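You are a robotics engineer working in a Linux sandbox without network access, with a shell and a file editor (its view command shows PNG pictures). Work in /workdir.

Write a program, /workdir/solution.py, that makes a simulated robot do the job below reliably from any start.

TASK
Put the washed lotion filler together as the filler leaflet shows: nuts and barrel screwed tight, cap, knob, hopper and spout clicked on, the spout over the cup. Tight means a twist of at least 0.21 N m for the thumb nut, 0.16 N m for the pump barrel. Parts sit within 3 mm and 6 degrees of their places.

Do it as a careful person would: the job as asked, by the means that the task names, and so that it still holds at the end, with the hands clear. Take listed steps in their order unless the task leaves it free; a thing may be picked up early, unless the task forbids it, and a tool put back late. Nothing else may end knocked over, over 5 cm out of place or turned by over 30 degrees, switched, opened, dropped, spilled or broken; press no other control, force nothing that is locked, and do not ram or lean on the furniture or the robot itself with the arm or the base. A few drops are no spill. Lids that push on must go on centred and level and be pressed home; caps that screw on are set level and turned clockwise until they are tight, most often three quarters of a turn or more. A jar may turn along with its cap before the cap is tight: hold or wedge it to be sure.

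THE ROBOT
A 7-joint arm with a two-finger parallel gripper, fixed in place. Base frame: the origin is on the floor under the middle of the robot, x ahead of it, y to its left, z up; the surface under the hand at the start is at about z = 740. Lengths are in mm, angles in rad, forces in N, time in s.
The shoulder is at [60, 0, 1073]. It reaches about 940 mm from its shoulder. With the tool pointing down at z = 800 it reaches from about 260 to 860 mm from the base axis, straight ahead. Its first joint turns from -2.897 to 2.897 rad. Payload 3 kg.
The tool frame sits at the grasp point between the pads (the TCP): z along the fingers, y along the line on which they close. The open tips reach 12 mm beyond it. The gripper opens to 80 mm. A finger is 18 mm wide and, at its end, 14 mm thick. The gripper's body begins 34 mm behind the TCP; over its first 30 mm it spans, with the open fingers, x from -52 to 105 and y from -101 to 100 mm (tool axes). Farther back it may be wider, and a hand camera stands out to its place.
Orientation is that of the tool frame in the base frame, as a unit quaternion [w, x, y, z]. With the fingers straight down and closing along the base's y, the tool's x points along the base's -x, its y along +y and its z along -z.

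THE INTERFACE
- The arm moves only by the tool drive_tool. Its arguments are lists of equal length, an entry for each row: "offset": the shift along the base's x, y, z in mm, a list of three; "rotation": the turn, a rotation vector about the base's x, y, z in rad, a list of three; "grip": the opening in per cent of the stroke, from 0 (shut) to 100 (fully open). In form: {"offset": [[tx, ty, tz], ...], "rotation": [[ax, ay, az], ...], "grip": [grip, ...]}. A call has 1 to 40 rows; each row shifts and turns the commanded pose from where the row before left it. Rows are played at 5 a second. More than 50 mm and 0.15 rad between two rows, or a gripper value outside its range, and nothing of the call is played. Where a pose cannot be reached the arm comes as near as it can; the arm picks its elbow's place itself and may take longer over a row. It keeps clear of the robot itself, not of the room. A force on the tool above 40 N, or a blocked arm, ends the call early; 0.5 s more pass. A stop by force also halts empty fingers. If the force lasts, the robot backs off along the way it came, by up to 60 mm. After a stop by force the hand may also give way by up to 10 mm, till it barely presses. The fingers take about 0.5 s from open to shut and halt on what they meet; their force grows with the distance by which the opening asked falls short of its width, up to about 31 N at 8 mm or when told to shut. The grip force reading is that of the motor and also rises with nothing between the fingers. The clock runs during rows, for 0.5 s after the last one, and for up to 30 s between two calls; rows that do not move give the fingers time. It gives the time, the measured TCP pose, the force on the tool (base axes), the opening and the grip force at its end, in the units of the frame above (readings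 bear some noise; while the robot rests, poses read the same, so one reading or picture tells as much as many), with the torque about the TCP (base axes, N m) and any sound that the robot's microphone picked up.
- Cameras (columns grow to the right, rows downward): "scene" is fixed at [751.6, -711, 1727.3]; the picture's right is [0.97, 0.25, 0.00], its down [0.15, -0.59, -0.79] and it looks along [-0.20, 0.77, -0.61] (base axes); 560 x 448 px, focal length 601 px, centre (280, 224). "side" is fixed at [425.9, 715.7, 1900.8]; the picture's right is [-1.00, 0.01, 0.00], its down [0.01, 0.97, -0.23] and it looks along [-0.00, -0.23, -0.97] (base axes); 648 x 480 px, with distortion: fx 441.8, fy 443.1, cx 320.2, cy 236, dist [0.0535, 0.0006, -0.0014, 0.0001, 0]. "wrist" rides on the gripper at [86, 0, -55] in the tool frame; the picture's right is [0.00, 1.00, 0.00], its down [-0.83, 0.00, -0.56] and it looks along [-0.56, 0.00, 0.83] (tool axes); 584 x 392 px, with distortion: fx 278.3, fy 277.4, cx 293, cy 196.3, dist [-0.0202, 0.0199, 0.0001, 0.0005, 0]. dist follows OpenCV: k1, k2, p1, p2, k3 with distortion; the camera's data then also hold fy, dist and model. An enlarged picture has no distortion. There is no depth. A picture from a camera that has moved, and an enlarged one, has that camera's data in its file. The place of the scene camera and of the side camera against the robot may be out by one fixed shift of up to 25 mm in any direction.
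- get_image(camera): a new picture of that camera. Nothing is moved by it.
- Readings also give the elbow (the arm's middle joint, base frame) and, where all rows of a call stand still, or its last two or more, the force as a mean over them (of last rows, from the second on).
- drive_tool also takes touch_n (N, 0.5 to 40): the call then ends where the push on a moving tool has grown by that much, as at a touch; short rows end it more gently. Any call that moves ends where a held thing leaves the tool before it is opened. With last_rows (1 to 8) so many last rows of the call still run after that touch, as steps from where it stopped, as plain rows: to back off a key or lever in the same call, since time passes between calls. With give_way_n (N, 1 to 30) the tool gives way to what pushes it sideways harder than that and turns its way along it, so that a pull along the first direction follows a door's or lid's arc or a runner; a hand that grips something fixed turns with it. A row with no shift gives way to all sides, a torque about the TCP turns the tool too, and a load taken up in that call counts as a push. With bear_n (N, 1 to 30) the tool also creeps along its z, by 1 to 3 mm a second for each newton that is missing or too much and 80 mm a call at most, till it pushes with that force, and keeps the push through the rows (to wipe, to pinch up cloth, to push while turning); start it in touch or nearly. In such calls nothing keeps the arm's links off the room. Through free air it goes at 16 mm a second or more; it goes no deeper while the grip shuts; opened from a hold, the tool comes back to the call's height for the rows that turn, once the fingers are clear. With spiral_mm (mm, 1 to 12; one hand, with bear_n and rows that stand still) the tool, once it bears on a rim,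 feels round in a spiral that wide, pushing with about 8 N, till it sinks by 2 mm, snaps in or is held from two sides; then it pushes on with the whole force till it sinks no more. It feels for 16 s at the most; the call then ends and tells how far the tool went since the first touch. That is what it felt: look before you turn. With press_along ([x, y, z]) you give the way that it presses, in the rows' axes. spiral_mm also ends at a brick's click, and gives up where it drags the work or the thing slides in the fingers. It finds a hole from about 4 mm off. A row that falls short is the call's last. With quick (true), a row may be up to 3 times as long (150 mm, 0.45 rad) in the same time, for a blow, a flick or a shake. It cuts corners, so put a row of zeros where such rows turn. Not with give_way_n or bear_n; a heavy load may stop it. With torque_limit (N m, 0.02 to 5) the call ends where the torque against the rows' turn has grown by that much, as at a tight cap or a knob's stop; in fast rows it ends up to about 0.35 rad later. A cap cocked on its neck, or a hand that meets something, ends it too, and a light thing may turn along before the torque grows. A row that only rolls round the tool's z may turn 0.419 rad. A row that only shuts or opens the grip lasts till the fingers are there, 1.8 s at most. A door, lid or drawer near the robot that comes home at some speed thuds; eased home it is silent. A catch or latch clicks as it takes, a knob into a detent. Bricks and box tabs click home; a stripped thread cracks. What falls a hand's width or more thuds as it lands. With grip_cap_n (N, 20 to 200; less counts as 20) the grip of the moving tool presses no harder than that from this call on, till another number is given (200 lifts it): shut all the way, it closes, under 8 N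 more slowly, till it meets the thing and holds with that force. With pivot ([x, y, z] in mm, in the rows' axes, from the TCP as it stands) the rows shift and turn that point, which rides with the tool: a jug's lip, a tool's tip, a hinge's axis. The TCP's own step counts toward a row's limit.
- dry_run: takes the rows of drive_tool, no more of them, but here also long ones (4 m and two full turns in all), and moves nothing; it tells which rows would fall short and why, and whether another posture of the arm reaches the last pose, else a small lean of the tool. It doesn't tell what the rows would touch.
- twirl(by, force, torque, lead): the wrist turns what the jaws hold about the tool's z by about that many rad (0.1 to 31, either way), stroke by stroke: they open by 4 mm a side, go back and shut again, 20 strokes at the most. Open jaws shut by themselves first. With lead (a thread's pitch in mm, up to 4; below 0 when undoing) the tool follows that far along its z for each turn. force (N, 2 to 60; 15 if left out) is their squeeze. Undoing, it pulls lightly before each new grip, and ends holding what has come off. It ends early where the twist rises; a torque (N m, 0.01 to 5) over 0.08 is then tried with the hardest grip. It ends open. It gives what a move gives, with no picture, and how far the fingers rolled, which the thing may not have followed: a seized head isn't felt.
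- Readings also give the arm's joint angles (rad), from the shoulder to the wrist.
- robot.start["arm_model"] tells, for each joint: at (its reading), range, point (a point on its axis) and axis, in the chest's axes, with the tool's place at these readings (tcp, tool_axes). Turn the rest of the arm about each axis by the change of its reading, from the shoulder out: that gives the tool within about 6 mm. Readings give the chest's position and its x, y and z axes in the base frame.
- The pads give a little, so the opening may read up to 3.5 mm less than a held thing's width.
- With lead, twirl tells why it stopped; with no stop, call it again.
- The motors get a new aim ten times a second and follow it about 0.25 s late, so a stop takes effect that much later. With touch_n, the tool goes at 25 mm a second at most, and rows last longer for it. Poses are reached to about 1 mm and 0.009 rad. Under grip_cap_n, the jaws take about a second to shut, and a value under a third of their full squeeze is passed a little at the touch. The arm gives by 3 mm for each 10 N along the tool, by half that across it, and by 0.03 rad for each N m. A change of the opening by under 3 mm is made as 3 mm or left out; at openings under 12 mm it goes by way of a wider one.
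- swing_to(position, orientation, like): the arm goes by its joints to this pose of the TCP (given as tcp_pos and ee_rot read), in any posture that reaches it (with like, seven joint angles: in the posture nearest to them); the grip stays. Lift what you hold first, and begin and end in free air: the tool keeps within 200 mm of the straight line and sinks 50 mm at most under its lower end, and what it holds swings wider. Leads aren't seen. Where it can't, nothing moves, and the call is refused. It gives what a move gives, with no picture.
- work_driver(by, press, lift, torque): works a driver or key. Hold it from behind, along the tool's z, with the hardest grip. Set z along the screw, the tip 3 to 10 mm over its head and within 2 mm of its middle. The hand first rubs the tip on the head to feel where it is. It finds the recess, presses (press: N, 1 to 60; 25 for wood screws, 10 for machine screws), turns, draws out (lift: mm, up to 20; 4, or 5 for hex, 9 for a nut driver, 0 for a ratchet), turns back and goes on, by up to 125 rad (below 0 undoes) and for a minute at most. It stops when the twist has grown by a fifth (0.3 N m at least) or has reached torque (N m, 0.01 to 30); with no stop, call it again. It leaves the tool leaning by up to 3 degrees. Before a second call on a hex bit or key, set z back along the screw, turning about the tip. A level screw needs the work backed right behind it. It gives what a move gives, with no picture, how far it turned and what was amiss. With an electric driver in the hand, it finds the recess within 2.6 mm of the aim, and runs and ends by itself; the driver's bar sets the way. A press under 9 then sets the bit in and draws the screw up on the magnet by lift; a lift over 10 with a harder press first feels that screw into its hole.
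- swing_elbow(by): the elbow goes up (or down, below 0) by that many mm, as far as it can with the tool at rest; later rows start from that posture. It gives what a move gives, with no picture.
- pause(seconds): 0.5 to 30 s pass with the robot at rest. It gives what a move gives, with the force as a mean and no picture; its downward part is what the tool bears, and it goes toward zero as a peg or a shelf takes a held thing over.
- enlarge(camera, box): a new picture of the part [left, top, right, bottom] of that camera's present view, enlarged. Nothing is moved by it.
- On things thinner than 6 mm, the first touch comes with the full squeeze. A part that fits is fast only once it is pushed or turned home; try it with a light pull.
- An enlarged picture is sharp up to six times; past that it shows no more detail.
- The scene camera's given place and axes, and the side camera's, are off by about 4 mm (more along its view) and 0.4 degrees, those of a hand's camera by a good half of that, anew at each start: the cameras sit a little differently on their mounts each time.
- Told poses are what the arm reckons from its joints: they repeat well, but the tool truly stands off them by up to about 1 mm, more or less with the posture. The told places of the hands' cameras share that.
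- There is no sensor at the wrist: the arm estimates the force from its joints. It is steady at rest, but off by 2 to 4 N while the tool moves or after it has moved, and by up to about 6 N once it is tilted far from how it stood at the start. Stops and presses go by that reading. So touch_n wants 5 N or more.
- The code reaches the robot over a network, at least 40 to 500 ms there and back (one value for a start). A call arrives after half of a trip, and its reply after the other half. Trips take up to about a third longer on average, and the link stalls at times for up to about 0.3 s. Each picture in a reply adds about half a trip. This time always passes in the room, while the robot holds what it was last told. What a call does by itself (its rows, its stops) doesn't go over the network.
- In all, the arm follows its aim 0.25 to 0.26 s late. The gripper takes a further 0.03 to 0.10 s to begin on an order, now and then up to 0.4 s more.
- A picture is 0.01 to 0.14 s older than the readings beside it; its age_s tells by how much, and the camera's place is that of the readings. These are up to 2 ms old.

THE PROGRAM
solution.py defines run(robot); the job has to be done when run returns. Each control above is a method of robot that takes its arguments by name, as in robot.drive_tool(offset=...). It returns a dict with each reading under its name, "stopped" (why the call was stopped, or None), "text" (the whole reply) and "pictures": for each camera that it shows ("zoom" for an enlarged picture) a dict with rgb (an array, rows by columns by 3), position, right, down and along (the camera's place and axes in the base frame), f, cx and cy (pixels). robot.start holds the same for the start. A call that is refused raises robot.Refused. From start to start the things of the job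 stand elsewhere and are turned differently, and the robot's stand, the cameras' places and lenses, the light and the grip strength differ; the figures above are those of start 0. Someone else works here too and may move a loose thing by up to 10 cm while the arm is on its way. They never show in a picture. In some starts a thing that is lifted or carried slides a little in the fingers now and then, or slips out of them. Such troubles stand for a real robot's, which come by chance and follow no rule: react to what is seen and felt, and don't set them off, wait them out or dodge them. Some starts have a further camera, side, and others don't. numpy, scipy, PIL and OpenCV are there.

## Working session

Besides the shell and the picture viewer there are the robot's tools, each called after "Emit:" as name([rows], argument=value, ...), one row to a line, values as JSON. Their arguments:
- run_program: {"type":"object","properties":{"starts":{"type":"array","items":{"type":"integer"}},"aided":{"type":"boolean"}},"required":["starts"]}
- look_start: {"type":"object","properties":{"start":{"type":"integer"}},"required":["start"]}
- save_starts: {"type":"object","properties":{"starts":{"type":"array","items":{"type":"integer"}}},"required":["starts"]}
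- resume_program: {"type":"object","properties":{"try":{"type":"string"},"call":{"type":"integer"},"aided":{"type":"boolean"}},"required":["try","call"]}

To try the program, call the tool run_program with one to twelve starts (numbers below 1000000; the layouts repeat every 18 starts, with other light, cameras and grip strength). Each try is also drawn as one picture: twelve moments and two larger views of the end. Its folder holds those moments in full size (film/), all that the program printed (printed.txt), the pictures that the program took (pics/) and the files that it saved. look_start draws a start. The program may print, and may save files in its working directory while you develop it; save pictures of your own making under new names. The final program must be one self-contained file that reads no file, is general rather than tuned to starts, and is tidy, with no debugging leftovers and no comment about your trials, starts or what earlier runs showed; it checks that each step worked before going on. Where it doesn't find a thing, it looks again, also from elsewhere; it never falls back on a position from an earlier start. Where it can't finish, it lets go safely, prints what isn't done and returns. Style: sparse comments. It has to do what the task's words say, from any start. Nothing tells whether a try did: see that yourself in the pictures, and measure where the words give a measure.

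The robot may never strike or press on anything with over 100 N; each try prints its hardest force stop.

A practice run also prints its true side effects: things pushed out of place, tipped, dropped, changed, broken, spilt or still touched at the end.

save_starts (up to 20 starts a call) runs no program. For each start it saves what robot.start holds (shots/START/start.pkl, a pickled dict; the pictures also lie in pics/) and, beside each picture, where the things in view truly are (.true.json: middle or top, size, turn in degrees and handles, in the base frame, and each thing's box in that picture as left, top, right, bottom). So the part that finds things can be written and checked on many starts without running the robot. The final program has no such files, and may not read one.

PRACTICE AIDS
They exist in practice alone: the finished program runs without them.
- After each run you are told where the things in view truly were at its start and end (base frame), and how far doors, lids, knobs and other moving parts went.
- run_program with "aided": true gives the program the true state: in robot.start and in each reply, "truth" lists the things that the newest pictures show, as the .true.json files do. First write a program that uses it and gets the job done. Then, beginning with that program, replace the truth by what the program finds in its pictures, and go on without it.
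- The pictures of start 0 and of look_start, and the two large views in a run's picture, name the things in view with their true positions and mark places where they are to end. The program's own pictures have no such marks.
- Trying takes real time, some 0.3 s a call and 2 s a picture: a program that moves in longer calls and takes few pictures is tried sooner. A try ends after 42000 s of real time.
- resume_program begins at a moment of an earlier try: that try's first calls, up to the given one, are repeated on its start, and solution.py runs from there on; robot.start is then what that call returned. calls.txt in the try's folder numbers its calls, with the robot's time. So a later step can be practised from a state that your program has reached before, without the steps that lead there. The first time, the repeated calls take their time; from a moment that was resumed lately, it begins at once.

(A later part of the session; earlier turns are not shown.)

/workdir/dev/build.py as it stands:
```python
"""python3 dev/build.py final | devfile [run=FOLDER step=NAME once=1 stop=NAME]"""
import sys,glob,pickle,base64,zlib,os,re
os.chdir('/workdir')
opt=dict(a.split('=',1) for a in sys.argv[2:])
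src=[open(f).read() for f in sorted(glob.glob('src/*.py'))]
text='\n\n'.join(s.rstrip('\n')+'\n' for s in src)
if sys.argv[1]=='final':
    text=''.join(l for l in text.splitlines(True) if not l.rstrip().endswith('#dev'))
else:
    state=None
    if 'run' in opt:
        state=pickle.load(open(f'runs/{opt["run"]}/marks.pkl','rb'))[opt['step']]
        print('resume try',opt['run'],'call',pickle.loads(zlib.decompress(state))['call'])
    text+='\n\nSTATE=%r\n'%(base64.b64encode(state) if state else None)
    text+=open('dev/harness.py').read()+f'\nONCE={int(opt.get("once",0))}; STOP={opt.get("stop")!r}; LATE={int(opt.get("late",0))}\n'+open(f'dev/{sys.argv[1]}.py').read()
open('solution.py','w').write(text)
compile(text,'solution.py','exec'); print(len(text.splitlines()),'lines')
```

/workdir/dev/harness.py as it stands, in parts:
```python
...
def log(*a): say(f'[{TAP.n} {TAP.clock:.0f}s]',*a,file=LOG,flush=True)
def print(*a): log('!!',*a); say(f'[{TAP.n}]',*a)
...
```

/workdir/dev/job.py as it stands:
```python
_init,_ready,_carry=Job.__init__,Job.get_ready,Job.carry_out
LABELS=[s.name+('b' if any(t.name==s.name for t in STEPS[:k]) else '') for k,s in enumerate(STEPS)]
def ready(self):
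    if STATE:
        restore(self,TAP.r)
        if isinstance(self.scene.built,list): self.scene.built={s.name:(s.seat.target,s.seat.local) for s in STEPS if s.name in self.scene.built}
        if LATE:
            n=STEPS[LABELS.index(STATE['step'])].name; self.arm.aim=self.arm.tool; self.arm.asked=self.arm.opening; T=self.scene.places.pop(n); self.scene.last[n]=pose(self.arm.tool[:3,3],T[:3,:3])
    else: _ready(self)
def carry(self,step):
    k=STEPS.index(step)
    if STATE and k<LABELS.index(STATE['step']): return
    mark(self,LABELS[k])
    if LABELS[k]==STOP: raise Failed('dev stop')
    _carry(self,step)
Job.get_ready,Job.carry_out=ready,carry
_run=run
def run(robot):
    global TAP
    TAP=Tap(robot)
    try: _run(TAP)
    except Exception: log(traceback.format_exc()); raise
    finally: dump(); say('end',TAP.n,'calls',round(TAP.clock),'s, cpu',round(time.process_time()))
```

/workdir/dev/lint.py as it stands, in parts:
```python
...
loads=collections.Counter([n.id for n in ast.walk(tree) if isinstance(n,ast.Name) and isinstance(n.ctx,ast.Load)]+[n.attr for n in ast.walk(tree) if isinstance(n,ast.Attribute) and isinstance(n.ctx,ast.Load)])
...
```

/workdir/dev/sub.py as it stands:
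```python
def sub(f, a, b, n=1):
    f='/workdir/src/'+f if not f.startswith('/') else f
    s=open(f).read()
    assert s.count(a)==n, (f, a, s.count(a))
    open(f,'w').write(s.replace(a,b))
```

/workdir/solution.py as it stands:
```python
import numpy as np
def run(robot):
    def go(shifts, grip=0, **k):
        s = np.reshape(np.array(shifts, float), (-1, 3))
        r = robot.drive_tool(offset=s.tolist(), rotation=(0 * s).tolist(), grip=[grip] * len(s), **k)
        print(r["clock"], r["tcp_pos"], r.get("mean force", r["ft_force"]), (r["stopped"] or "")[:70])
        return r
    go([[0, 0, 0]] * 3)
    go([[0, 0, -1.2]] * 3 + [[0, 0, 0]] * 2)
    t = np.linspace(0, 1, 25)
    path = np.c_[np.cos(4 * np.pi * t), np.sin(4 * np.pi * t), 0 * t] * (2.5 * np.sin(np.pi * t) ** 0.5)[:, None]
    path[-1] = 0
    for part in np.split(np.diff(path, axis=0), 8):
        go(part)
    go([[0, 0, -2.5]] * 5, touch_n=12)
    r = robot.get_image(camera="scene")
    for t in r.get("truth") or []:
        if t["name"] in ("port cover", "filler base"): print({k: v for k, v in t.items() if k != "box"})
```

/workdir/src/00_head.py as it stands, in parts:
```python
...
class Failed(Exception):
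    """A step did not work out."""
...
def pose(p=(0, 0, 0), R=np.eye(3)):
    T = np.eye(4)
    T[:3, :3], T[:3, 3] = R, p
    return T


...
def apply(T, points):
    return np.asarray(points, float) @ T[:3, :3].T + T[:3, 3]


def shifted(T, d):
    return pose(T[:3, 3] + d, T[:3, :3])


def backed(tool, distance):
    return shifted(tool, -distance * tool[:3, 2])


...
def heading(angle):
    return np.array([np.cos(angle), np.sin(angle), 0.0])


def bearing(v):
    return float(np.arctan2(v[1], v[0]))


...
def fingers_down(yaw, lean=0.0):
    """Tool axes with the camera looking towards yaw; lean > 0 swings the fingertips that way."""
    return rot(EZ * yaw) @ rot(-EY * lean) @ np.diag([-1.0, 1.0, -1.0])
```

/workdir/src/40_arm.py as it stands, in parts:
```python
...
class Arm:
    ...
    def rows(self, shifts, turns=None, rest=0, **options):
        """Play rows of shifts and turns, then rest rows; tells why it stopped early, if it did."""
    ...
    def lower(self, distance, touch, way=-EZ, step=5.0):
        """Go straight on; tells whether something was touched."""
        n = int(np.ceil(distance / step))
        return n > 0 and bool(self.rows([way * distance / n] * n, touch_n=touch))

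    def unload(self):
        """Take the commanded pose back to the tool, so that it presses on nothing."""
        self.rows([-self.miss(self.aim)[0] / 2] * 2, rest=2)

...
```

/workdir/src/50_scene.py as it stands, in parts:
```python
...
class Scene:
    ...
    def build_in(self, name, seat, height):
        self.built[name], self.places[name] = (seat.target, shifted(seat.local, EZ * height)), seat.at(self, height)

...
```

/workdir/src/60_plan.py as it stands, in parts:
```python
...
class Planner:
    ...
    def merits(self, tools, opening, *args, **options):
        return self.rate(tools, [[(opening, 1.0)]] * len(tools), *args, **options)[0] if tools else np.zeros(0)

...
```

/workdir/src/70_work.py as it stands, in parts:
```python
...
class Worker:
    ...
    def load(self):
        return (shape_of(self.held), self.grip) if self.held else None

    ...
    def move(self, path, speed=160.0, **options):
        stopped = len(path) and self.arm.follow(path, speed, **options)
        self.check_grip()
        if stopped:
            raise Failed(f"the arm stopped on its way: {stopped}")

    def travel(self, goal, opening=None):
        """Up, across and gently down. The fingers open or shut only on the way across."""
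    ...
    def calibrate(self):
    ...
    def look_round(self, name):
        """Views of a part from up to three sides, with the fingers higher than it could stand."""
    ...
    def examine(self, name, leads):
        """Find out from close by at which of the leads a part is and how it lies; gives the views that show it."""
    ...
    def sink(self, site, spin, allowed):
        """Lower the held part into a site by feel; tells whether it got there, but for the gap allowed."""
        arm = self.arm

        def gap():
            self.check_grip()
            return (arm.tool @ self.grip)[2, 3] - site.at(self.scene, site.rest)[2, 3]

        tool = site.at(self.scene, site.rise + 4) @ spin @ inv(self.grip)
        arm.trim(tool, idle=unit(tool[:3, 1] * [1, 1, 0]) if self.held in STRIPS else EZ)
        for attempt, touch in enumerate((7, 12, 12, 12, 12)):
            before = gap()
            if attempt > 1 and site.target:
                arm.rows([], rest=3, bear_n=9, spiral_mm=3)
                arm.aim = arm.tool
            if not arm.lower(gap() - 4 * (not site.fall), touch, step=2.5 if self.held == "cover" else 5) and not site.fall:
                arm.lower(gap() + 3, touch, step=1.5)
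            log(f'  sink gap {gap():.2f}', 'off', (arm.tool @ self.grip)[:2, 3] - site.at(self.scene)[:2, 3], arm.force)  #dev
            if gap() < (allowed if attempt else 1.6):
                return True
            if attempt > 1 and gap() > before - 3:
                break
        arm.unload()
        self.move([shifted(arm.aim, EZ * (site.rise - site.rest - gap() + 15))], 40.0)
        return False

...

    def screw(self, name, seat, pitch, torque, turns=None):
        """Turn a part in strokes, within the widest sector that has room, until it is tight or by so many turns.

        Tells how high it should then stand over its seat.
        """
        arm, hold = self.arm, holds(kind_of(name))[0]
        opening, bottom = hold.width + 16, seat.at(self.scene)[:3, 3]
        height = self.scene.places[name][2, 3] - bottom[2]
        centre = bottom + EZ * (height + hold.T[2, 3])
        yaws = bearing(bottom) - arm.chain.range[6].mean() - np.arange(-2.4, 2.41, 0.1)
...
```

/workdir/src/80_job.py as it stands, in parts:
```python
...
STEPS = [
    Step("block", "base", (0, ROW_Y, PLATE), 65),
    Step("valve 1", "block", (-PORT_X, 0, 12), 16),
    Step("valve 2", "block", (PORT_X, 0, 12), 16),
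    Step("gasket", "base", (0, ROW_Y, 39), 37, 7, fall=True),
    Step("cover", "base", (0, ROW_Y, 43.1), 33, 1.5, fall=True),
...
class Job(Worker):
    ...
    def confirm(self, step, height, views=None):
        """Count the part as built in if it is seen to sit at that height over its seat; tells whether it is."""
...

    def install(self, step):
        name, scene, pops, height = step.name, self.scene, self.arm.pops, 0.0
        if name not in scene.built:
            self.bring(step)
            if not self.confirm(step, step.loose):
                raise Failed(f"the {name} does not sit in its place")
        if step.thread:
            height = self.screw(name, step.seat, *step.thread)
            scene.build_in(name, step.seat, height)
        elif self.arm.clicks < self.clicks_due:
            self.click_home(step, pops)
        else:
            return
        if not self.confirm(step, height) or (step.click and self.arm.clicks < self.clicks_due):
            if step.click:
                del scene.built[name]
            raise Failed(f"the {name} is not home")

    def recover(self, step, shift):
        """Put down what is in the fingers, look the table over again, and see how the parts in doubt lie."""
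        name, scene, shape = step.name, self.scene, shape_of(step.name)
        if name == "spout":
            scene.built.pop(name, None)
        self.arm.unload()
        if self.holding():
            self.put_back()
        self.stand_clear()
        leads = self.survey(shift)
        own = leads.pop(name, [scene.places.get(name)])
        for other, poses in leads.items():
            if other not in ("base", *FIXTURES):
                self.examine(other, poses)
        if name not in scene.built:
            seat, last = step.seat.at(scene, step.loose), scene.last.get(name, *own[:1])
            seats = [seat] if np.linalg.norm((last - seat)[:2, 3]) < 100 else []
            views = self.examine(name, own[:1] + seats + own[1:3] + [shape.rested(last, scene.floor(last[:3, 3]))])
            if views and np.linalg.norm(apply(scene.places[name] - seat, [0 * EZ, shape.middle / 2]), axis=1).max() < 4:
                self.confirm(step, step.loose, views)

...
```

```bash
cd /workdir; cat src/60_plan.py | sed -n 1,250p
```

```text
# ---------------------------------------------------------------- room to move

ROOMY = 25.0


class Boxes:
    def __init__(self, rows):
        low, high = (np.array([row[k] for row in rows], float) for k in (0, 1))
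        middle, half = (low + high) / 2, (high - low) / 2
        axes = rot([EY * (row[2] if len(row) > 2 else 0.0) for row in rows]).swapaxes(1, 2)
        signs = np.array(list(itertools.product((-1, 1), repeat=3)))
        self.corners = (middle[:, None] + (signs * half[:, None]) @ axes).reshape(-1, 3)
        self.low, self.high = self.corners.min(axis=0)[:, None] - ROOMY, self.corners.max(axis=0)[:, None] + ROOMY
        self.axes, self.middle, self.half = axes, axes @ middle[..., None], half[..., None]

    def distance(self, points, T=np.eye(4)):
        """The least distance of the points from the boxes laid at the pose T, up to ROOMY."""
        local = T[:3, :3].T @ points.T - (T[:3, 3] @ T[:3, :3])[:, None]
        local = local[:, np.all((local > self.low) & (local < self.high), axis=0)]
        d = np.abs(self.axes @ local - self.middle) - self.half
        return float((np.sqrt((np.maximum(d, 0) ** 2).sum(axis=1)) + np.minimum(d.max(axis=1), 0)).min(initial=ROOMY))


HAND_BOXES = Boxes(HAND)


def least(values, need):
    """The least of the values, or minus infinity as soon as one is less than is needed."""
    lowest = ROOMY
    for value in values:
        if value < need:
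            return -np.inf
        lowest = min(lowest, value)
    return lowest


@functools.lru_cache(None)
def finger_boxes(opening, solid=False):
    """Both fingers at an opening; if solid, with the gap between them filled."""
    rows = [((a[0], 0 if solid else a[1] + opening / 2, a[2]), (b[0], b[1] + opening / 2, b[2])) for a, b in FINGER]
    return Boxes(rows + [((a[0], -b[1], a[2]), (b[0], -a[1], b[2])) for a, b in rows])


# ---------------------------------------------------------------- holds

TOP_LEANS = (0, -0.2, 0.2, -0.33, 0.33, -0.46, 0.46, -0.6, 0.6)
SIDE_LEANS = (0.72, 0.82, 0.95, 1.1, 1.3, 1.57, 1.85, 2.2, 2.4, 2.65)
# For holds from the top: the width between the pads, and the heights of the grasp point, the best first.
TOP = {"block": (50, 22, 28), "valve": (12, 32.5), "gasket": (50, 9, 12.3), "cover": (28.2, 24.8), "nut": (29.4, 15, 19.5),
       "barrel": (38, 86, 95), "piston": (10, 128), "cap": (45, 18, 21), "collar": (24, 18), "knob": (32, 21, 25.5),
       "cup": (52, 22, 25), "hopper": (58, 102, 110), "lid": (18, 28)}
# The same for holds from the side, and for those by a rim.
SIDE = {"valve": (12, 21), "nut": (29.4, 11, 8), "barrel": (38, 62, 45, 78, 28), "piston": (10, 40, 70), "cap": (45, 9, 6, 12),
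        "collar": (24, 8, 5, 11), "knob": (32, 17.5, 14), "cup": (52, 11, 7, 15), "hopper": (58, 70, 88, 54), "lid": (18, 22),
        "spout": (24, 19)}
RIM = {"valve": (22.6, 4.5), "lid": (59, 8.5)}
TUBE = pose(EZ * 62.1, rot(EX * np.pi / 2))
# How much wider than a part the fingers may open beside it, and the merit of that.
PLAY = ((12, 1.0), (7, 0.7), (4.5, 0.4))


class Hold:
    """The tool's pose in a part's frame, the width between the pads there, and the openings to come and go with."""

    def __init__(self, T, width, openings, merit):
        self.T, self.width, self.openings, self.merit = T, width, openings, merit
        self.can_press = np.linalg.norm(T[:2, 3]) < 15


class Grasp:
    """A hold as it is taken at one place: with the part's turn about its axis, and with one opening."""

    def __init__(self, hold, spin, opening):
        self.hold, self.spin, self.opening = hold, spin, opening


def fitting(kind, width, tools, merit):
    """Holds at those of the tool poses that the hand can take without meeting the part itself."""
    found = []
    for T in tools:
        skin = apply(inv(T), SHAPES[kind].skin)
        swept = np.vstack([skin + EZ * back for back in range(0, 61, 12)])
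        openings = [(width + play, share) for play, share in PLAY if finger_boxes(width + play).distance(swept) > 1.5]
        if openings and HAND_BOXES.distance(swept) > 3 and finger_boxes(width).distance(skin) > -1.5:
            found.append(Hold(T, width, openings, merit))
    return found


def top_holds(kind, along=0.0, merit=1.0):
    width, *heights = (50, 13) if kind == "cover" and along else TOP[kind]
    found = []
    for rank, height in enumerate(heights):
        tools = [pose([along, 0, height - 12 + 12 * np.cos(lean) + 9 * abs(np.sin(lean))], fingers_down(spin, lean))
                 for lean in TOP_LEANS for spin in ((0, np.pi) if kind == "cover" else (0,))]
        found += fitting(kind, width, tools, merit * (0.3 if kind == "gasket" else 0.6) ** rank)
    return found


def from_side(height, back, spins, leans):
    """Tool poses at a round bar along z, the camera on either side."""
    return [backed(pose(EZ * height, fingers_down(spin + turn, side * lean)), back)
            for spin in spins for lean in leans for side, turn in ((1, 0), (-1, np.pi))]


@functools.lru_cache(None)
def holds(kind):
    """All the ways to hold a part, but for turns that leave it looking the same; straight from the top first."""
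    found = top_holds(kind) if kind in TOP else []
    for along in {"block": (-18, 18), "gasket": (-25, 25, -45, 45, -65, 65, -90, 90)}.get(kind, ()):
        found += top_holds(kind, along, 0.65 - abs(along) / 200)
    spins = 0.1 + np.r_[np.arange(12) * np.pi / 6, -0.2, np.pi - 0.2] if kind == "spout" else (0,)
    for table, merit in ((SIDE, 0.9), (RIM, 0.5)):
        width, *heights = table.get(kind, (0,))
        for rank, height in enumerate(heights):
            for back, share in ((6, 1.0), (8, 0.6)) if width < 35 else ((0, 1.0), (6, 0.7)):
                found += fitting(kind, width, from_side(height, back, spins, SIDE_LEANS), (merit - 0.1 * rank) * share)
    for along, merit in ((20, 0.5), (32, 0.5), (50, 0.4)) if kind == "spout" else ():
        above = from_side(along, -3, -np.pi / 2 + np.array([0, -0.3, 0.3]), np.pi / 2 + np.r_[TOP_LEANS, -0.8, 0.8])
        flat = from_side(along, 7, (0, np.pi), np.pi / 2 + np.array([-0.4, -0.1, 0.2]))
        found += fitting(kind, 9, TUBE @ np.array(above), merit) + fitting(kind, 9, TUBE @ np.array(flat), 0.6 * merit)
    return found


def spins_of(kind, T):
    """The turns about its own axis that leave a part looking the same; the first has its y level."""
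    count = SYMMETRY[kind]
    first = np.arctan2(T[2, 1], T[2, 0]) if count > 2 else 0.0
    return np.array([pose(R=rot(EZ * (first + 2 * np.pi * k / count))) for k in range(count)])


def ease(tools):
    """From 1 for fingers straight down to 0 for poses that put the hand into the table."""
    tilt = np.arccos(np.clip(-tools[..., 2, 2], -1, 1))
    lowest = (tools[..., 2, :3] @ HAND_BOXES.corners.T).min(axis=-1) + tools[..., 2, 3]
    return (1 - 0.45 * tilt) * (1 - 0.6 * np.abs(tools[..., 2, 1])) * (tilt < 1.4) * (lowest > TABLE + 6)


class Site:
    """A place where a part is taken or left.

    The part enters it at the height rise and is let go at the height rest: once it touches, or else
    in the air if it is to fall. The pose is in the frame of the target, if there is one. Where the
    part is to be pressed on, it is best held near its axis. If need be, the fingers may brush what
    lies beside a part that is taken. Where the part topples, the plan ends at the cost still to go.
    """

    def __init__(self, local, target=None, rise=10.0, rest=0.0, fall=False, press=False, brush=False, to_go=np.inf):
        self.local, self.target, self.rise, self.rest = local, target, rise, rest
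        self.fall, self.press, self.brush, self.to_go = fall, press, brush, to_go

    def at(self, scene, height=0.0):
        return shifted(scene.places[self.target] @ self.local if self.target else self.local, EZ * height)


class Planner:
    """Chooses holds and ways that have room."""

    def __init__(self, arm, scene):
        self.arm, self.chain, self.scene = arm, arm.chain, scene
        self.shunned = []

    def points(self, skip, near):
        """Points on everything but the named parts, and those of them that the hand can meet at the given places."""
        points = np.vstack([self.scene.cloud(name for name in self.scene.places if name not in skip), self.scene.fence])
        return points, points[np.all((points > near.min(axis=0) - 220) & (points < near.max(axis=0) + 220), axis=1)]

    def hand_room(self, tool, close, known, load=None):
        """The clearance of the hand and its load; it counts threefold from what is known exactly."""
        room = min(HAND_BOXES.distance(close, tool), 3 * HAND_BOXES.distance(known, tool),
                   apply(tool, HAND_BOXES.corners)[:, 2].min() - TRAY)
        if load is not None:
            shape, T = load[0], tool @ load[1]
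            inner = apply(inv(T), np.vstack([close, known]))
            inner = inner[np.all(np.abs(inner - shape.middle) < np.ptp(shape.skin, axis=0) / 2 + ROOMY, axis=1)]
            room = min(room, shape.distance(inner).min() if len(inner) else ROOMY, apply(T, shape.skin)[:, 2].min() - TRAY)
        return room

    def finger_room(self, tool, points, fingers):
        tips = apply(tool, fingers.corners)
        return min(fingers.distance(points, tool), 3 * (tips[:, 2] - self.scene.floor(tips)).min())

    def arm_room(self, joints, points):
        """The clearance of the wrist and forearm in each posture."""
        room = np.full(len(joints), ROOMY)
        for starts, ends, radius in self.chain.links(joints):
            lowest = np.minimum(starts[:, 2], ends[:, 2]) - radius - 4
            room = np.minimum(room, lowest - TRAY - 4)
            tall = points[points[:, 2] > lowest.min(initial=9999) - ROOMY].T
            for k, (a, b) in enumerate(zip(starts, ends) if tall.size else ()):
                d = tall - a[:, None]
                d -= np.outer(b - a, np.clip((b - a) @ d / max((b - a) @ (b - a), 1e-6), 0, 1))
                room[k] = min(room[k], np.sqrt((d * d).sum(axis=0).min()) - radius - 4)
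        return room

    def rate(self, tools, openings, skip=(), target=None, rises=(), backs=(), watch=None, load=None, brush=False, need=3,
             widths=None):
        """The merit of each tool pose with the poses above and behind it that lead there (0 if it won't do), and its opening.

        Each pose has a list of openings to choose from, with their merits, and may have a width that the fingers shut to.
        """
        tools = np.array(tools)
        merit, opened = ease(tools) * (self.chain.stretch(tools) < 720), np.zeros(len(tools))
        points, close = self.points((*skip, target), tools[:, :3, 3])
        known, ways, rooms = self.scene.cloud([target]), {}, {}
        around = np.vstack([close, known])
        around = around[np.all((around > tools[:, :3, 3].min(axis=0) - 150) & (around < tools[:, :3, 3].max(axis=0) + 150), axis=1)]
        for k in np.flatnonzero(merit):
            way = [tools[k]] + [shifted(tools[k], EZ * d) for d in rises] + [backed(tools[k], d) for d in backs]
            rooms[k] = least((self.hand_room(tool, close, known, load) for tool in way), need)
            best = 0.0
            for opening, share in openings[k] if rooms[k] > 0 else ():
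                if share > best:
                    room = least((self.finger_room(tool, around, finger_boxes(round(opening))) for tool in way), -2 if brush else 0.8)
                    share *= np.interp(room, (-2.1, -2, 0.7, 0.8, 4), (0, 0.03, 0.12, 0.36, 1))
                    best, opened[k] = max((best, opened[k]), (share, opening))
            merit[k] *= best
            if best:
                ways[k] = np.array(way)
            if best and widths:
                merit[k] *= np.interp(finger_boxes(round(widths[k])).distance(around, tools[k]), (-1, 0), (0.03, 1))
        if not ways:
            return merit, opened
        joints, reach = self.chain.solve(np.concatenate(list(ways.values())))
        for (k, way), q, slack in zip(ways.items(), np.split(joints, len(ways)), reach.reshape(len(ways), -1).min(axis=1)):
            room = min(rooms[k], self.arm_room(q, np.vstack([points, known])).min()) if slack > 0 else 0
            merit[k] *= (room >= 3) * min(room / 15, 1) * min(0.3 + 2 * slack, 1) * (1 - 0.02 * abs(q[0, 6]))
            merit[k] *= np.interp(self.chain.stretch(way).min(), (FOLDED - 50, FOLDED), (0.3, 1))
            if watch is not None and merit[k]:
                merit[k] *= 0.3 + 0.7 * self.scene.visible(watch, (way[-1] @ self.arm.mount)[:3, 3], skip)
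            for bad in self.shunned:
                between = inv(bad) @ way
                if np.linalg.norm(between[:, :3, 3], axis=1).min() < 15 and np.linalg.norm(rotvec(between[0, :3, :3])) < 0.35:
                    merit[k] *= 0.4
        return merit, opened

    def merits(self, tools, opening, *args, **options):
        return self.rate(tools, [[(opening, 1.0)]] * len(tools), *args, **options)[0] if tools else np.zeros(0)

    def regrade(self, name, grasp):
        """The merit of a grasp on a part as it now lies."""
        tool = self.scene.places[name] @ grasp.spin @ grasp.hold.T
        return self.merits([tool], grasp.opening, [name], backs=(25,), brush=True, widths=[grasp.hold.width])[0]

    def grade(self, name, site, options):
        """The merit and the best grasp for each of the holds at a site."""
        T = site.at(self.scene, site.rest)
        spins = spins_of(kind_of(name), T)
        merit, opened = (a.reshape(len(options), -1) for a in self.rate(
            np.concatenate([T @ spins @ hold.T for hold in options]), [hold.openings for hold in options for _ in spins],
            [name], site.target, (site.rise - site.rest + 20,), (25, 50, 75), apply(T, shape_of(name).edges[::5, :3]),
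```

```bash
cd /workdir && sed -n 1,135p src/50_scene.py; grep -n "def heading" -A4 src/00_head.py; sed -n 1,20p src/00_head.py; cat dev/sub.py
```

```text
# ---------------------------------------------------------------- what is where

def kind_of(name):
    return name.split()[0]


def shape_of(name):
    return SHAPES[kind_of(name)]


def facing(views, point):
    """The three views that have the point nearest to their middle."""
    return sorted(views, key=lambda view: np.linalg.norm(view.project(point) - view.size / 2))[:3]


def knurl_down(T, view):
    """The pose of a lying barrel, turned end for end if its grey knurl is not at the bottom."""
    front = bearing(apply(inv(T), view.camera[:3, 3]))
    side = np.array([19 * heading(front + a) for a in np.linspace(-0.7, 0.7, 7)])[:, None]
    ends = [sample(view.light, view.project(apply(T, side + EZ * np.linspace(h, h + 9, 7)[:, None]))) for h in (3, 83)]
    bottom, top = (np.median(end[..., 2] / end[..., 0]) for end in ends)
    return T @ pose(EZ * 95, FLIP) if top > bottom else T


def tumbled(shape, T, tips):
    """Poses with the same middle and foot as T, tipped by so many times 30 degrees to all sides."""
    middle, lowest = apply(T, shape.middle), apply(T, shape.skin)[:, 2].min()
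    poses = [turned(pose(middle - shape.middle), rotvec(rot(EZ * yaw * np.pi / 6) @ rot(EY * tip * np.pi / 6)), middle)
             for tip in tips for yaw in range(12 if tip % 6 else 1)]
    return [shifted(at, EZ * (lowest - apply(at, shape.skin)[:, 2].min())) for at in poses]


def redness(T, views):
    """The share of a gasket at the pose T that looks red."""
    light = np.vstack([sample(view.light, view.project(apply(T, SHAPES["gasket"].skin))) for view in views])
    return np.mean(light[:, 0] > 1.6 * light[:, 1])


class Scene:
    """Where the parts are, on what those sit that are built in, and where those that are missed were last."""

    def __init__(self):
        self.places, self.built, self.last = {}, {}, {}
        self.fence = np.zeros((0, 3))

    def others(self, *skip):
        return [(shape_of(name), T) for name, T in self.places.items() if name not in skip]

    def cloud(self, names):
        return np.vstack([np.zeros((0, 3))] + [apply(self.places[n], shape_of(n).skin) for n in names if n in self.places])

    @property
    def stack(self):
        return [name for name in STRIPS if name in self.built]

    def floor(self, points, inset=0.0):
        """The height of the table, tray, base plate or stack under each point."""
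        height = np.full(np.shape(points)[:-1], TABLE)
        tops = [("tray 1", (145, 160), TRAY), ("tray 2", (145, 160), TRAY), ("base", (125, 75), TABLE + PLATE)]
        for name, half, top in tops + [(name, (115, 25), TABLE + STRIPS[name][1]) for name in self.stack[-1:]]:
            if name in self.places:
                within = np.abs(apply(inv(self.places[name]), points)[..., :2]) + inset < half
                height = np.where(within.all(axis=-1), top, height)
        return height

    def sunk(self, shape, T):
        """How deep a shape at the pose T reaches into what is under it."""
        skin = apply(T, shape.skin)
        return (self.floor(skin, inset=4) - skin[:, 2]).max()

    def build_in(self, name, seat, height):
        self.built[name], self.places[name] = (seat.target, shifted(seat.local, EZ * height)), seat.at(self, height)

    def move_base(self, T):
        self.places["base"] = T
        for name, (target, local) in self.built.items():
            self.places[name] = self.places[target] @ local

    def follow_trays(self):
        """Keep the rack and the rails on their trays."""
        trays = [self.places.setdefault(name, self.last.get(name)) for name in FIXTURES[:2]]
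        for name in FIXTURES[2:]:
            self.places[name] = min((turned(T, EZ * turn) for T in trays for turn in (0, np.pi)),
                                    key=lambda T: np.linalg.norm((T - self.places[name]) * [100, 100, 0, 1]))

    def follow_base(self, views):
        """Move the base and what is built on it if the views show that it was pushed; tells how well it fits."""
        old, whole = self.places["base"], Shape().add(SHAPES["base"], np.zeros(3))
        for name in self.stack:
            whole.add(SHAPES[name], np.array([0, ROW_Y, STRIPS[name][0]]))
        others, views = self.others("base", *self.stack, *FIXTURES), facing(views, old[:3, 3])
        score = judge(whole, old, views, others).score
        fit = max((fit_shape(whole, old, views, (5, 5, 0.3, 0, 0, 0.03), others, (*wide, 3, 1.5, 0.8, 0.5))
                   for wide in ((), (9, 5))), key=lambda fit: fit.score)
        log('  base', f'{score:.2f} -> {fit.score:.2f}', (inv(old) @ fit.T)[:3, 3], f'{np.degrees(bearing((inv(old) @ fit.T)[:3, 0])):.2f}')  #dev
        if fit.score > max(score + 0.06, 0.6):
            self.move_base(fit.T)
        return max(score, fit.score)

    def locate(self, name, T, views, sag=0.3):
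        """Fit a loose part: as resting on what is under it, unless it fits better propped up."""
        kind, shape = kind_of(name), shape_of(name)
        middle = apply(T, shape.balance)
        others = [(s, at) for s, at in self.others(name, "rails") if np.linalg.norm(at[:2, 3] - middle[:2]) < 300]
        views = [view for view in facing(views, middle) if view.inside(view.project(middle), -100)]
        reach = (5, 3, 1.5, 0.8, 0.5)
        if kind == "barrel" and abs(T[2, 2]) < 0.5 and views:
            T = knurl_down(T, views[0])
        if kind in ("base", "tray"):
            return fit_shape(shape, shifted(T, EZ * (TABLE - T[2, 3])), views, (5, 5, 0.3, 0, 0, 0.05), others, reach)
        if apply(T, shape.skin)[:, 2].min() > TABLE + PLATE + 8:
            return fit_shape(shape, T, views, (1.5, 1.5, 1.5, 0.05, 0.05, 0.1), others, reach, centre=T[:3, 3])
        floors = [self.floor(middle)] + [TRAY + 8] * (kind in ("gasket", "cover"))
        fits = [fit_shape(shape, shape.rested(T, floor), views, (5, 5, sag, 0, 0, 0.05), others, reach) for floor in floors]
        best = max(fits, key=lambda fit: fit.score)
        starts = [T] + [turned(best.T, heading(a) * 0.3, middle) for a in np.arange(4) * np.pi / 2
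                        if 0.35 < best.score < 0.8 and kind not in STRIPS]
        fits = [fit_shape(shape, at, views, (5, 5, 3, 0.15, 0.15, 0.05), others, reach, hop=4.0 * (at is T and best.score > 0.35))
                for at in starts]
        fits = [fit for fit in fits if self.sunk(shape, fit.T) < (12 if kind in STRIPS and fit.score > best.score + 0.15 else 3.5)]
        favour = 0.04 if self.sunk(shape, best.T) < 3.5 else -0.08
        return max([best] + fits, key=lambda fit: fit.score + favour * (fit is best))

    def identify(self, name, T, views):
        """The best fit of a part about the middle that it has at T, whichever side is up."""
        kind, shape = kind_of(name), shape_of(name)
        others = [(s, at) for s, at in self.others(name, "rails") if np.linalg.norm((at[:3, 3] - apply(T, shape.middle))[:2]) < 200]

        def roughly(body, starts):
            fits = [fit_shape(body, at, views, (6, 6, 4, 0.15, 0.15, 0.2), others, (8, 5, 3, 1.5)) for at in starts]
            return [fit.T for fit in sorted(fits, key=lambda fit: -fit.score)]

        if kind in STRIPS:
            starts = [propped(shape, T, views)]
        elif kind == "spout":
73:def heading(angle):
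74-    return np.array([np.cos(angle), np.sin(angle), 0.0])
75-
76-
77-def bearing(v):
"""Assemble the hand lotion filler in the order of its leaflet.

Every part is found by fitting its known shape to pictures of the wrist camera, gripped where
a model of the hand and arm has room, measured again in the fingers, and set down by feel.
"""
import contextlib
import copy
import functools
import itertools

import cv2
import numpy as np
from scipy.spatial import ConvexHull, cKDTree
from scipy.spatial.transform import Rotation

TABLE = 740.0
TRAY = TABLE + 5.0
EX, EY, EZ = np.eye(3)


def sub(f, a, b, n=1):
    f='/workdir/src/'+f if not f.startswith('/') else f
    s=open(f).read()
    assert s.count(a)==n, (f, a, s.count(a))
    open(f,'w').write(s.replace(a,b))
```

Emit:
save_starts(starts=[255])

```text
shots/255: start.pkl, pics/000_scene.true.json, pics/000_wrist.true.json, pics/000_side.true.json
```

```bash
cd /workdir && cp -r src old/src_071 && python3 - <<'EOF'
exec(open('/workdir/dev/sub.py').read())
sub('40_arm.py','''    def unload(self):
''','''    def wriggle(self):
        """Press down lightly and go round in two small circles; tells whether the tool sank."""
        top = self.tool[2, 3]
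        path = [5 * np.sqrt(share * (1 - share)) * heading(4 * np.pi * share) for share in np.linspace(0, 1, 25)]
        self.rows([-1.5 * EZ] * 3 + list(np.diff(path, axis=0)), rest=2)
        log(f'  wriggle sank {top - self.tool[2, 3]:.1f}', self.force)  #dev
        return top - self.tool[2, 3] > 3

    def unload(self):
''')
sub('70_work.py','''            if attempt > 1 and site.target:
                arm.rows''','''            # A spiral would drag the base along by a strip that has already come free.
            if attempt > 1 and site.target and not (self.held in STRIPS and arm.wriggle()):
                arm.rows''')
sub('70_work.py','''    def screw(self, name, seat, pitch, torque, turns=None):
''','''    def press_flat(self, name, height):
        """Work a strip down its studs with the shut fingertips on its middle, which is that high."""
        arm, place = self.arm, self.scene.places[name]
        tools = [pose(apply(place, EZ * (height + 16)), fingers_down(bearing(place[:3, 0]) + k * np.pi / 4)) for k in range(8)]
        merit = self.planner.merits(tools, 0, [name], backs=(30, 60))
        if not merit.any():
            raise Failed(f"there is no room to press the {name} down")
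        tool = shifted(tools[int(np.argmax(merit))], -4 * EZ)
        self.travel(backed(tool, 45), 0)
        for touch in (7, 12, 12, 12, 12):
            arm.lower(arm.tool[2, 3] - tool[2, 3] + 3, touch, step=2.5)
            log(f'  flat gap {arm.tool[2, 3] - tool[2, 3]:.1f}', arm.force)  #dev
            if arm.tool[2, 3] - tool[2, 3] < 1.5:
                break
            arm.wriggle()
        arm.unload()
        self.move([backed(tool, 60)], 60.0)

    def screw(self, name, seat, pitch, torque, turns=None):
''')
sub('80_job.py','''    def install(self, step):
        name, scene, pops, height = step.name, self.scene, self.arm.pops, 0.0
''','''    def level_cover(self):
        """See that no end of the cover has ridden up its stud, or else press it down again."""
        step = next(step for step in STEPS if step.name == "cover")
        for _ in range(2):
            if self.confirm(step, 0.0, self.look_round("cover")):
                return
            self.press_flat("cover", 22.5)

    def install(self, step):
        name, scene, pops, height = step.name, self.scene, self.arm.pops, 0.0
        if name == "nut 2":
            self.level_cover()
''')
sub('80_job.py','''                self.examine(other, poses)
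        if name not in scene.built:
''','''                self.examine(other, poses)
        if name == "nut 1":
            self.level_cover()
        if name not in scene.built:
''')
EOF
python3 - <<'EOF'
import pickle,zlib,base64,numpy as np,json
s=pickle.load(open('/workdir/shots/255/start.pkl','rb'))
lens=s['pictures']['wrist']
keep={k:s[k] for k in('arm_model','chest position','chest axes','tcp_pos')}
keep['pictures']={'wrist':{**lens,'rgb':np.zeros(lens['rgb'].shape,np.uint8)}}
t=json.load(open('/workdir/shots/255/pics/000_side.true.json'))
t=t if isinstance(t,list) else t.get('things',t)
b=[x for x in t if x['name']=='filler base'][0]; print(b)
open('/workdir/dev/late255.py','w').write(f'''
STATE=dict(call=230,step="nut 2",start=pickle.loads(zlib.decompress(base64.b64decode({base64.b64encode(zlib.compress(pickle.dumps(keep)))!r}))))
def ready(self):
    self.arm.reading=TAP.pause(seconds=0.5); self.arm.aim=self.arm.tool; self.arm.asked=self.arm.opening
    self.move([shifted(self.arm.aim,EZ*120)])
    self.calibrate()
    sc=self.scene
    sc.places["base"]=pose([{b['centre'][0]},{b['centre'][1]},TABLE],rot(EZ*np.radians({b['yaw']})))
    for s in STEPS[:5]: sc.build_in(s.name,s.seat,0)
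    sc.build_in("nut 1",STEPS[5].seat,5)
    _ready(self)
Job.get_ready=ready
STATE["start"].update(opening=45.0,ee_rot=[0,0,1,0])
''')
EOF
python3 dev/build.py late255 stop=barrel; python3 dev/lint.py | grep -v "unused local"
```

```text
{'name': 'filler base', 'centre': [405.0, 477.0, 777.0], 'size': [250.0, 150.0, 75.0], 'yaw': -43.0, 'tilt': 0, 'foot_top_z': [740.0, 815.0], 'box': [290, 232, 394, 326]}
2382 lines
unused ['sys', 'json', 'io', 'Tap', 'mark', 'restore', 'STOP', 'LATE']
attrs never read set()
undefined _ready in ready
longest 2488 comments 30
```

Emit:
resume_program(try="071_start255", call=230, aided=true)

```text
start 255: the program crashed; ended at 482 s after 0 calls; force stops 0; side effects: none; picture: runs/076_start255/film.png
truly, at the start (base frame, mm): filler base middle [405.0, 477.0, 777.0], turned -43.0 degrees; valve block middle [232.0, 771.0, 759.0], turned -45.0 degrees; check valve middle [9.0, 682.0, 759.0], turned 59.0 degrees; check valve middle [45.0, 633.0, 759.0], turned -45.0 degrees; gasket middle [122.0, 661.0, 755.0], turned -45.0 degrees; port cover middle [174.0, 732.0, 766.0], turned 137.0 degrees; piston middle [609.0, 258.0, 812.0], turned -45.0 degrees; dose collar middle [666.0, 165.0, 753.0], turned 88.0 degrees; drip cup middle [455.0, 251.0, 756.0], turned 57.0 degrees; hopper lid middle [540.0, 344.0, 760.0], turned 137.0 degrees; thumb nut middle [91.0, 611.0, 753.0], turned 120.0 degrees; thumb nut middle [250.0, 426.0, 748.0], turned -25.0 degrees; pump barrel middle [696.0, 281.0, 764.0], turned 47.0 degrees; barrel cap middle [531.0, 180.0, 754.0], turned -45.0 degrees; plunger knob middle [623.0, 135.0, 758.0], turned 25.0 degrees; spout middle [750.0, 225.0, 752.0], turned -151.0 degrees
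truly, at the end (base frame, mm): filler base middle [404.0, 476.0, 777.0], turned -42.0 degrees; valve block middle [431.0, 505.0, 765.0], turned -42.0 degrees; check valve middle [471.0, 468.0, 777.0], turned 52.0 degrees; check valve middle [390.0, 542.0, 777.0], turned -83.0 degrees; gasket middle [430.0, 505.0, 781.0], turned -42.0 degrees; port cover middle [430.0, 506.0, 808.0], turned -42.0 degrees; piston middle [609.0, 258.0, 812.0], turned -45.0 degrees; dose collar middle [666.0, 165.0, 753.0], turned 88.0 degrees; drip cup middle [455.0, 251.0, 756.0], turned 57.0 degrees; hopper lid middle [540.0, 344.0, 760.0], turned 137.0 degrees; thumb nut middle [91.0, 611.0, 753.0], turned 120.0 degrees; thumb nut middle [357.0, 573.0, 806.0], turned 107.0 degrees; pump barrel middle [696.0, 281.0, 764.0], turned 47.0 degrees; barrel cap middle [531.0, 180.0, 754.0], turned -45.0 degrees; plunger knob middle [623.0, 135.0, 758.0], turned 25.0 degrees; spout middle [750.0, 225.0, 752.0], turned -151.0 degrees
Traceback (most recent call last):
  File "solution.py", line 2303, in run
    job, left = Job(robot), list(STEPS)
                ~~~^^^^^^^
  File "solution.py", line 1630, in __init__
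    self.arm, self.scene = Arm(robot), Scene()
                           ~~~^^^^^^^
  File "solution.py", line 844, in __init__
    picture = robot.start["pictures"]["wrist"]
              ~~~~~~~~~~~~~~~~~~~~~~~^^^^^^^^^
KeyError: 'wrist'
```

```bash
cd /workdir; grep -v -E "travel|trim|twirl" runs/075_start255/log.txt | cut -c1-220 | head -70
```

```text
grep: runs/075_start255/log.txt: No such file or directory
```

```bash
cd /workdir && cat dev/job.py dev/late255.py > dev/l.tmp && mv dev/l.tmp dev/late255.py && sed -i 's/pose(\[405.0,477.0,TABLE\],rot(EZ\*np.radians(-43.0)))/pose([404.0,476.0,TABLE],rot(EZ*np.radians(-42.3)))/' dev/late255.py && python3 dev/build.py late255 stop=barrel; python3 dev/lint.py | grep -v "unused local"
```

```text
2405 lines
unused ['sys', 'json', 'io', '_init']
attrs never read set()
longest 2488 comments 30
```

Emit:
resume_program(try="071_start255", call=230, aided=true)

```text
start 255: the program ran to its end; ended at 1257 s after 214 calls; force stops 0; side effects: none; picture: runs/077_start255/film.png
truly, at the start (base frame, mm): filler base middle [405.0, 477.0, 777.0], turned -43.0 degrees; valve block middle [232.0, 771.0, 759.0], turned -45.0 degrees; check valve middle [9.0, 682.0, 759.0], turned 59.0 degrees; check valve middle [45.0, 633.0, 759.0], turned -45.0 degrees; gasket middle [122.0, 661.0, 755.0], turned -45.0 degrees; port cover middle [174.0, 732.0, 766.0], turned 137.0 degrees; piston middle [609.0, 258.0, 812.0], turned -45.0 degrees; dose collar middle [666.0, 165.0, 753.0], turned 88.0 degrees; drip cup middle [455.0, 251.0, 756.0], turned 57.0 degrees; hopper lid middle [540.0, 344.0, 760.0], turned 137.0 degrees; thumb nut middle [91.0, 611.0, 753.0], turned 120.0 degrees; thumb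 nut middle [250.0, 426.0, 748.0], turned -25.0 degrees; pump barrel middle [696.0, 281.0, 764.0], turned 47.0 degrees; barrel cap middle [531.0, 180.0, 754.0], turned -45.0 degrees; plunger knob middle [623.0, 135.0, 758.0], turned 25.0 degrees; spout middle [750.0, 225.0, 752.0], turned -151.0 degrees
truly, at the end (base frame, mm): filler base middle [404.0, 475.0, 777.0], turned -42.0 degrees; valve block middle [430.0, 504.0, 765.0], turned -42.0 degrees; gasket middle [430.0, 504.0, 781.0], turned -42.0 degrees; port cover middle [431.0, 504.0, 796.0], turned -42.0 degrees; piston middle [609.0, 258.0, 812.0], turned -45.0 degrees; dose collar middle [666.0, 165.0, 753.0], turned 88.0 degrees; drip cup middle [455.0, 251.0, 756.0], turned 57.0 degrees; hopper lid middle [540.0, 344.0, 760.0], turned 137.0 degrees; thumb nut middle [505.0, 437.0, 801.0], turned 17.0 degrees; thumb nut middle [356.0, 571.0, 801.0], turned -22.0 degrees; pump barrel middle [696.0, 281.0, 764.0], turned 47.0 degrees; barrel cap middle [531.0, 180.0, 754.0], turned -45.0 degrees; plunger knob middle [623.0, 135.0, 758.0], turned 25.0 degrees; spout middle [750.0, 225.0, 752.0], turned -151.0 degrees; hopper middle [614.0, 394.0, 800.0], turned -45.0 degrees; filler plate tray middle [149.0, 688.0, 746.0], turned -45.0 degrees
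[440] Stopped: dev stop. Not done: barrel, piston, cap, collar, knob, cup, spout, hopper, lid.
end 444 calls 1257 s, cpu 33
```

```bash
cd /workdir; grep -v -E "travel|trim|twirl" $(ls -d runs/* | tail -1)/log.txt | cut -c1-220 | head -70
```

```text
[239 494s] calibrated [ 1.01 -0.92  1.29] 0.97
[246 501s] calibrated [ 1.13 -0.96  1.31] 0.96
[270 532s]   base 0.51 -> 0.67 [ 0.66 -2.17 -0.02] 0.33
[270 532s] survey: stray 12 missing []
[270 532s] == mark nut 2 cpu 26
[276 567s]   confirm cover [ 0.57  0.2  -0.95] [ 0.   -2.36  0.05] score 0.38 seen 0.76
[276 567s]    truth cover [430.0, 506.0, 808.0] [784.0, 832.0] yaw -42.0 tilt 6 
[276 567s]   base 0.51 -> 0.55 [-0.96 -0.06 -0.06] -0.33
[276 567s]   confirm cover [-1.56  0.34  3.52] [-0.04  0.72  0.14] score 0.43 seen 0.78
[276 567s]    truth cover [430.0, 506.0, 808.0] [784.0, 832.0] yaw -42.0 tilt 6 
[278 578s]    > drive_tool {'touch_n': 7} | ft_force: [-2.2, 0.2, 0.7] opening: 0.0 stopped in row 19: the force on the tool changed by as much as was asked; the commanded pose now lies on the row's line, as far along as
[278 578s]   flat gap -0.9 [-2.2  0.2  0.7]
[286 589s]   confirm cover [-0.3   0.01 -1.01] [-0.4   0.22 -0.24] score 0.80 seen 0.75
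[286 589s]    truth cover [431.0, 505.0, 796.0] [783.0, 809.0] yaw -42.0 tilt 0 
[288 596s] plan nut 2 merit 0.99 seat (array([ 0.,  0., 15.]), 0.0, [12.0, 12.0], [0.99])
[291 604s]   sight nut 2 [ 90.22 608.82 744.77] z[  0.   0. 100.] yaw-61.5 moved [-1.41  1.44 -0.27] score 0.88 seen 1.00
[293 607s]   sight nut 2 [ 90.34 609.04 744.41] z[  0.   0. 100.] yaw-61.5 moved [ 0.12  0.22 -0.36] score 0.87 seen 1.00
[298 615s]   gripped nut 2 29.1 40.2 off [-0.23 -0.48 -0.45] [-1.07 -0.04  0.17]
[300 617s]   in hand nut 2 [-0.51 -0.02  0.32] [ 0.03  0.76 -0.  ] score 0.88 seen 0.79
[308 631s]   target base [33. 64. 20.] [  34. -105.   20.] moved [ 0.18  1.48 -1.02] yaw -41.97 score 0.93 seen 0.08
[310 633s]   in hand nut 2 [-0.19 -0.    0.14] [-0.02 -0.45  0.  ] score 0.89 seen 0.79
[314 639s]    > drive_tool {'touch_n': 7} | ft_force: [-0.7, 0.8, -0.3] opening: 29.1 stopped in row 5: the force on the tool changed by as much as was asked; the commanded pose now lies on the row's line, as far along a
[314 639s]   sink gap -0.50 off [-0.06 -0.3 ] [-0.7  0.8 -0.3]
[318 644s]   confirm nut 2 [-0.37 -0.53  0.16] [ 0.02 -0.03  0.  ] score 0.85 seen 1.00
[318 644s]    truth nut [505.0, 438.0, 809.0] [800.0, 817.0] yaw 50.0 tilt 0 
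[318 644s]    truth nut [357.0, 573.0, 806.0] [797.0, 814.0] yaw 106.0 tilt 0 
[318 644s]   sector 14 stroke 1.1
[395 1031s]    > drive_tool {'torque_limit': 0.57} | ft_force: [-0.5, 0.3, 0.2] opening: 28.5 stopped in row 10: the torque grew by the amount asked; the commanded pose is now the measured one
[395 1031s]   nipped 0.29 [-0.27, -0.06, -0.26] 39.9
[398 1035s]   confirm nut 2 [-0.07 -0.51  0.81] [-0.04  0.04 -0.  ] score 0.78 seen 0.79
[398 1035s]    truth nut [505.0, 438.0, 801.0] [793.0, 810.0] yaw 17.0 tilt 0 
[398 1035s]    truth nut [357.0, 573.0, 806.0] [797.0, 814.0] yaw 106.0 tilt 0 
[398 1035s] == mark nut 1b cpu 32
[398 1035s]   sector 21 stroke 1.8
[437 1244s]    > drive_tool {'torque_limit': 0.57} | ft_force: [-0.9, 2.1, 1.1] opening: 28.5 stopped in row 9: the torque grew by the amount asked; the commanded pose is now the measured one
[437 1244s]   nipped 0.30 [0.0, -0.23, -0.09] 37.2
[440 1248s]   confirm nut 1 [ 1.76 -1.31  0.49] [0.09 0.12 0.  ] score 0.86 seen 0.83
[440 1248s]    truth nut [505.0, 437.0, 801.0] [793.0, 810.0] yaw 17.0 tilt 0 
[440 1248s]    truth nut [356.0, 571.0, 801.0] [793.0, 810.0] yaw -22.0 tilt 0 
[440 1248s]   base 0.27 -> 0.85 [ 1.56 -1.67  0.03] -0.10
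[440 1248s]   confirm nut 1 [0.33 0.19 0.68] [ 0.   -0.06 -0.  ] score 0.87 seen 0.80
[440 1248s]    truth nut [505.0, 437.0, 801.0] [793.0, 810.0] yaw 17.0 tilt 0 
[440 1248s]    truth nut [356.0, 571.0, 801.0] [793.0, 810.0] yaw -22.0 tilt 0 
[440 1248s] == mark barrel cpu 33
[440 1248s] !! Stopped: dev stop. Not done: barrel, piston, cap, collar, knob, cup, spout, hopper, lid.
```

```bash
cd /workdir
python3 dev/build.py job
```

```text
2392 lines
```

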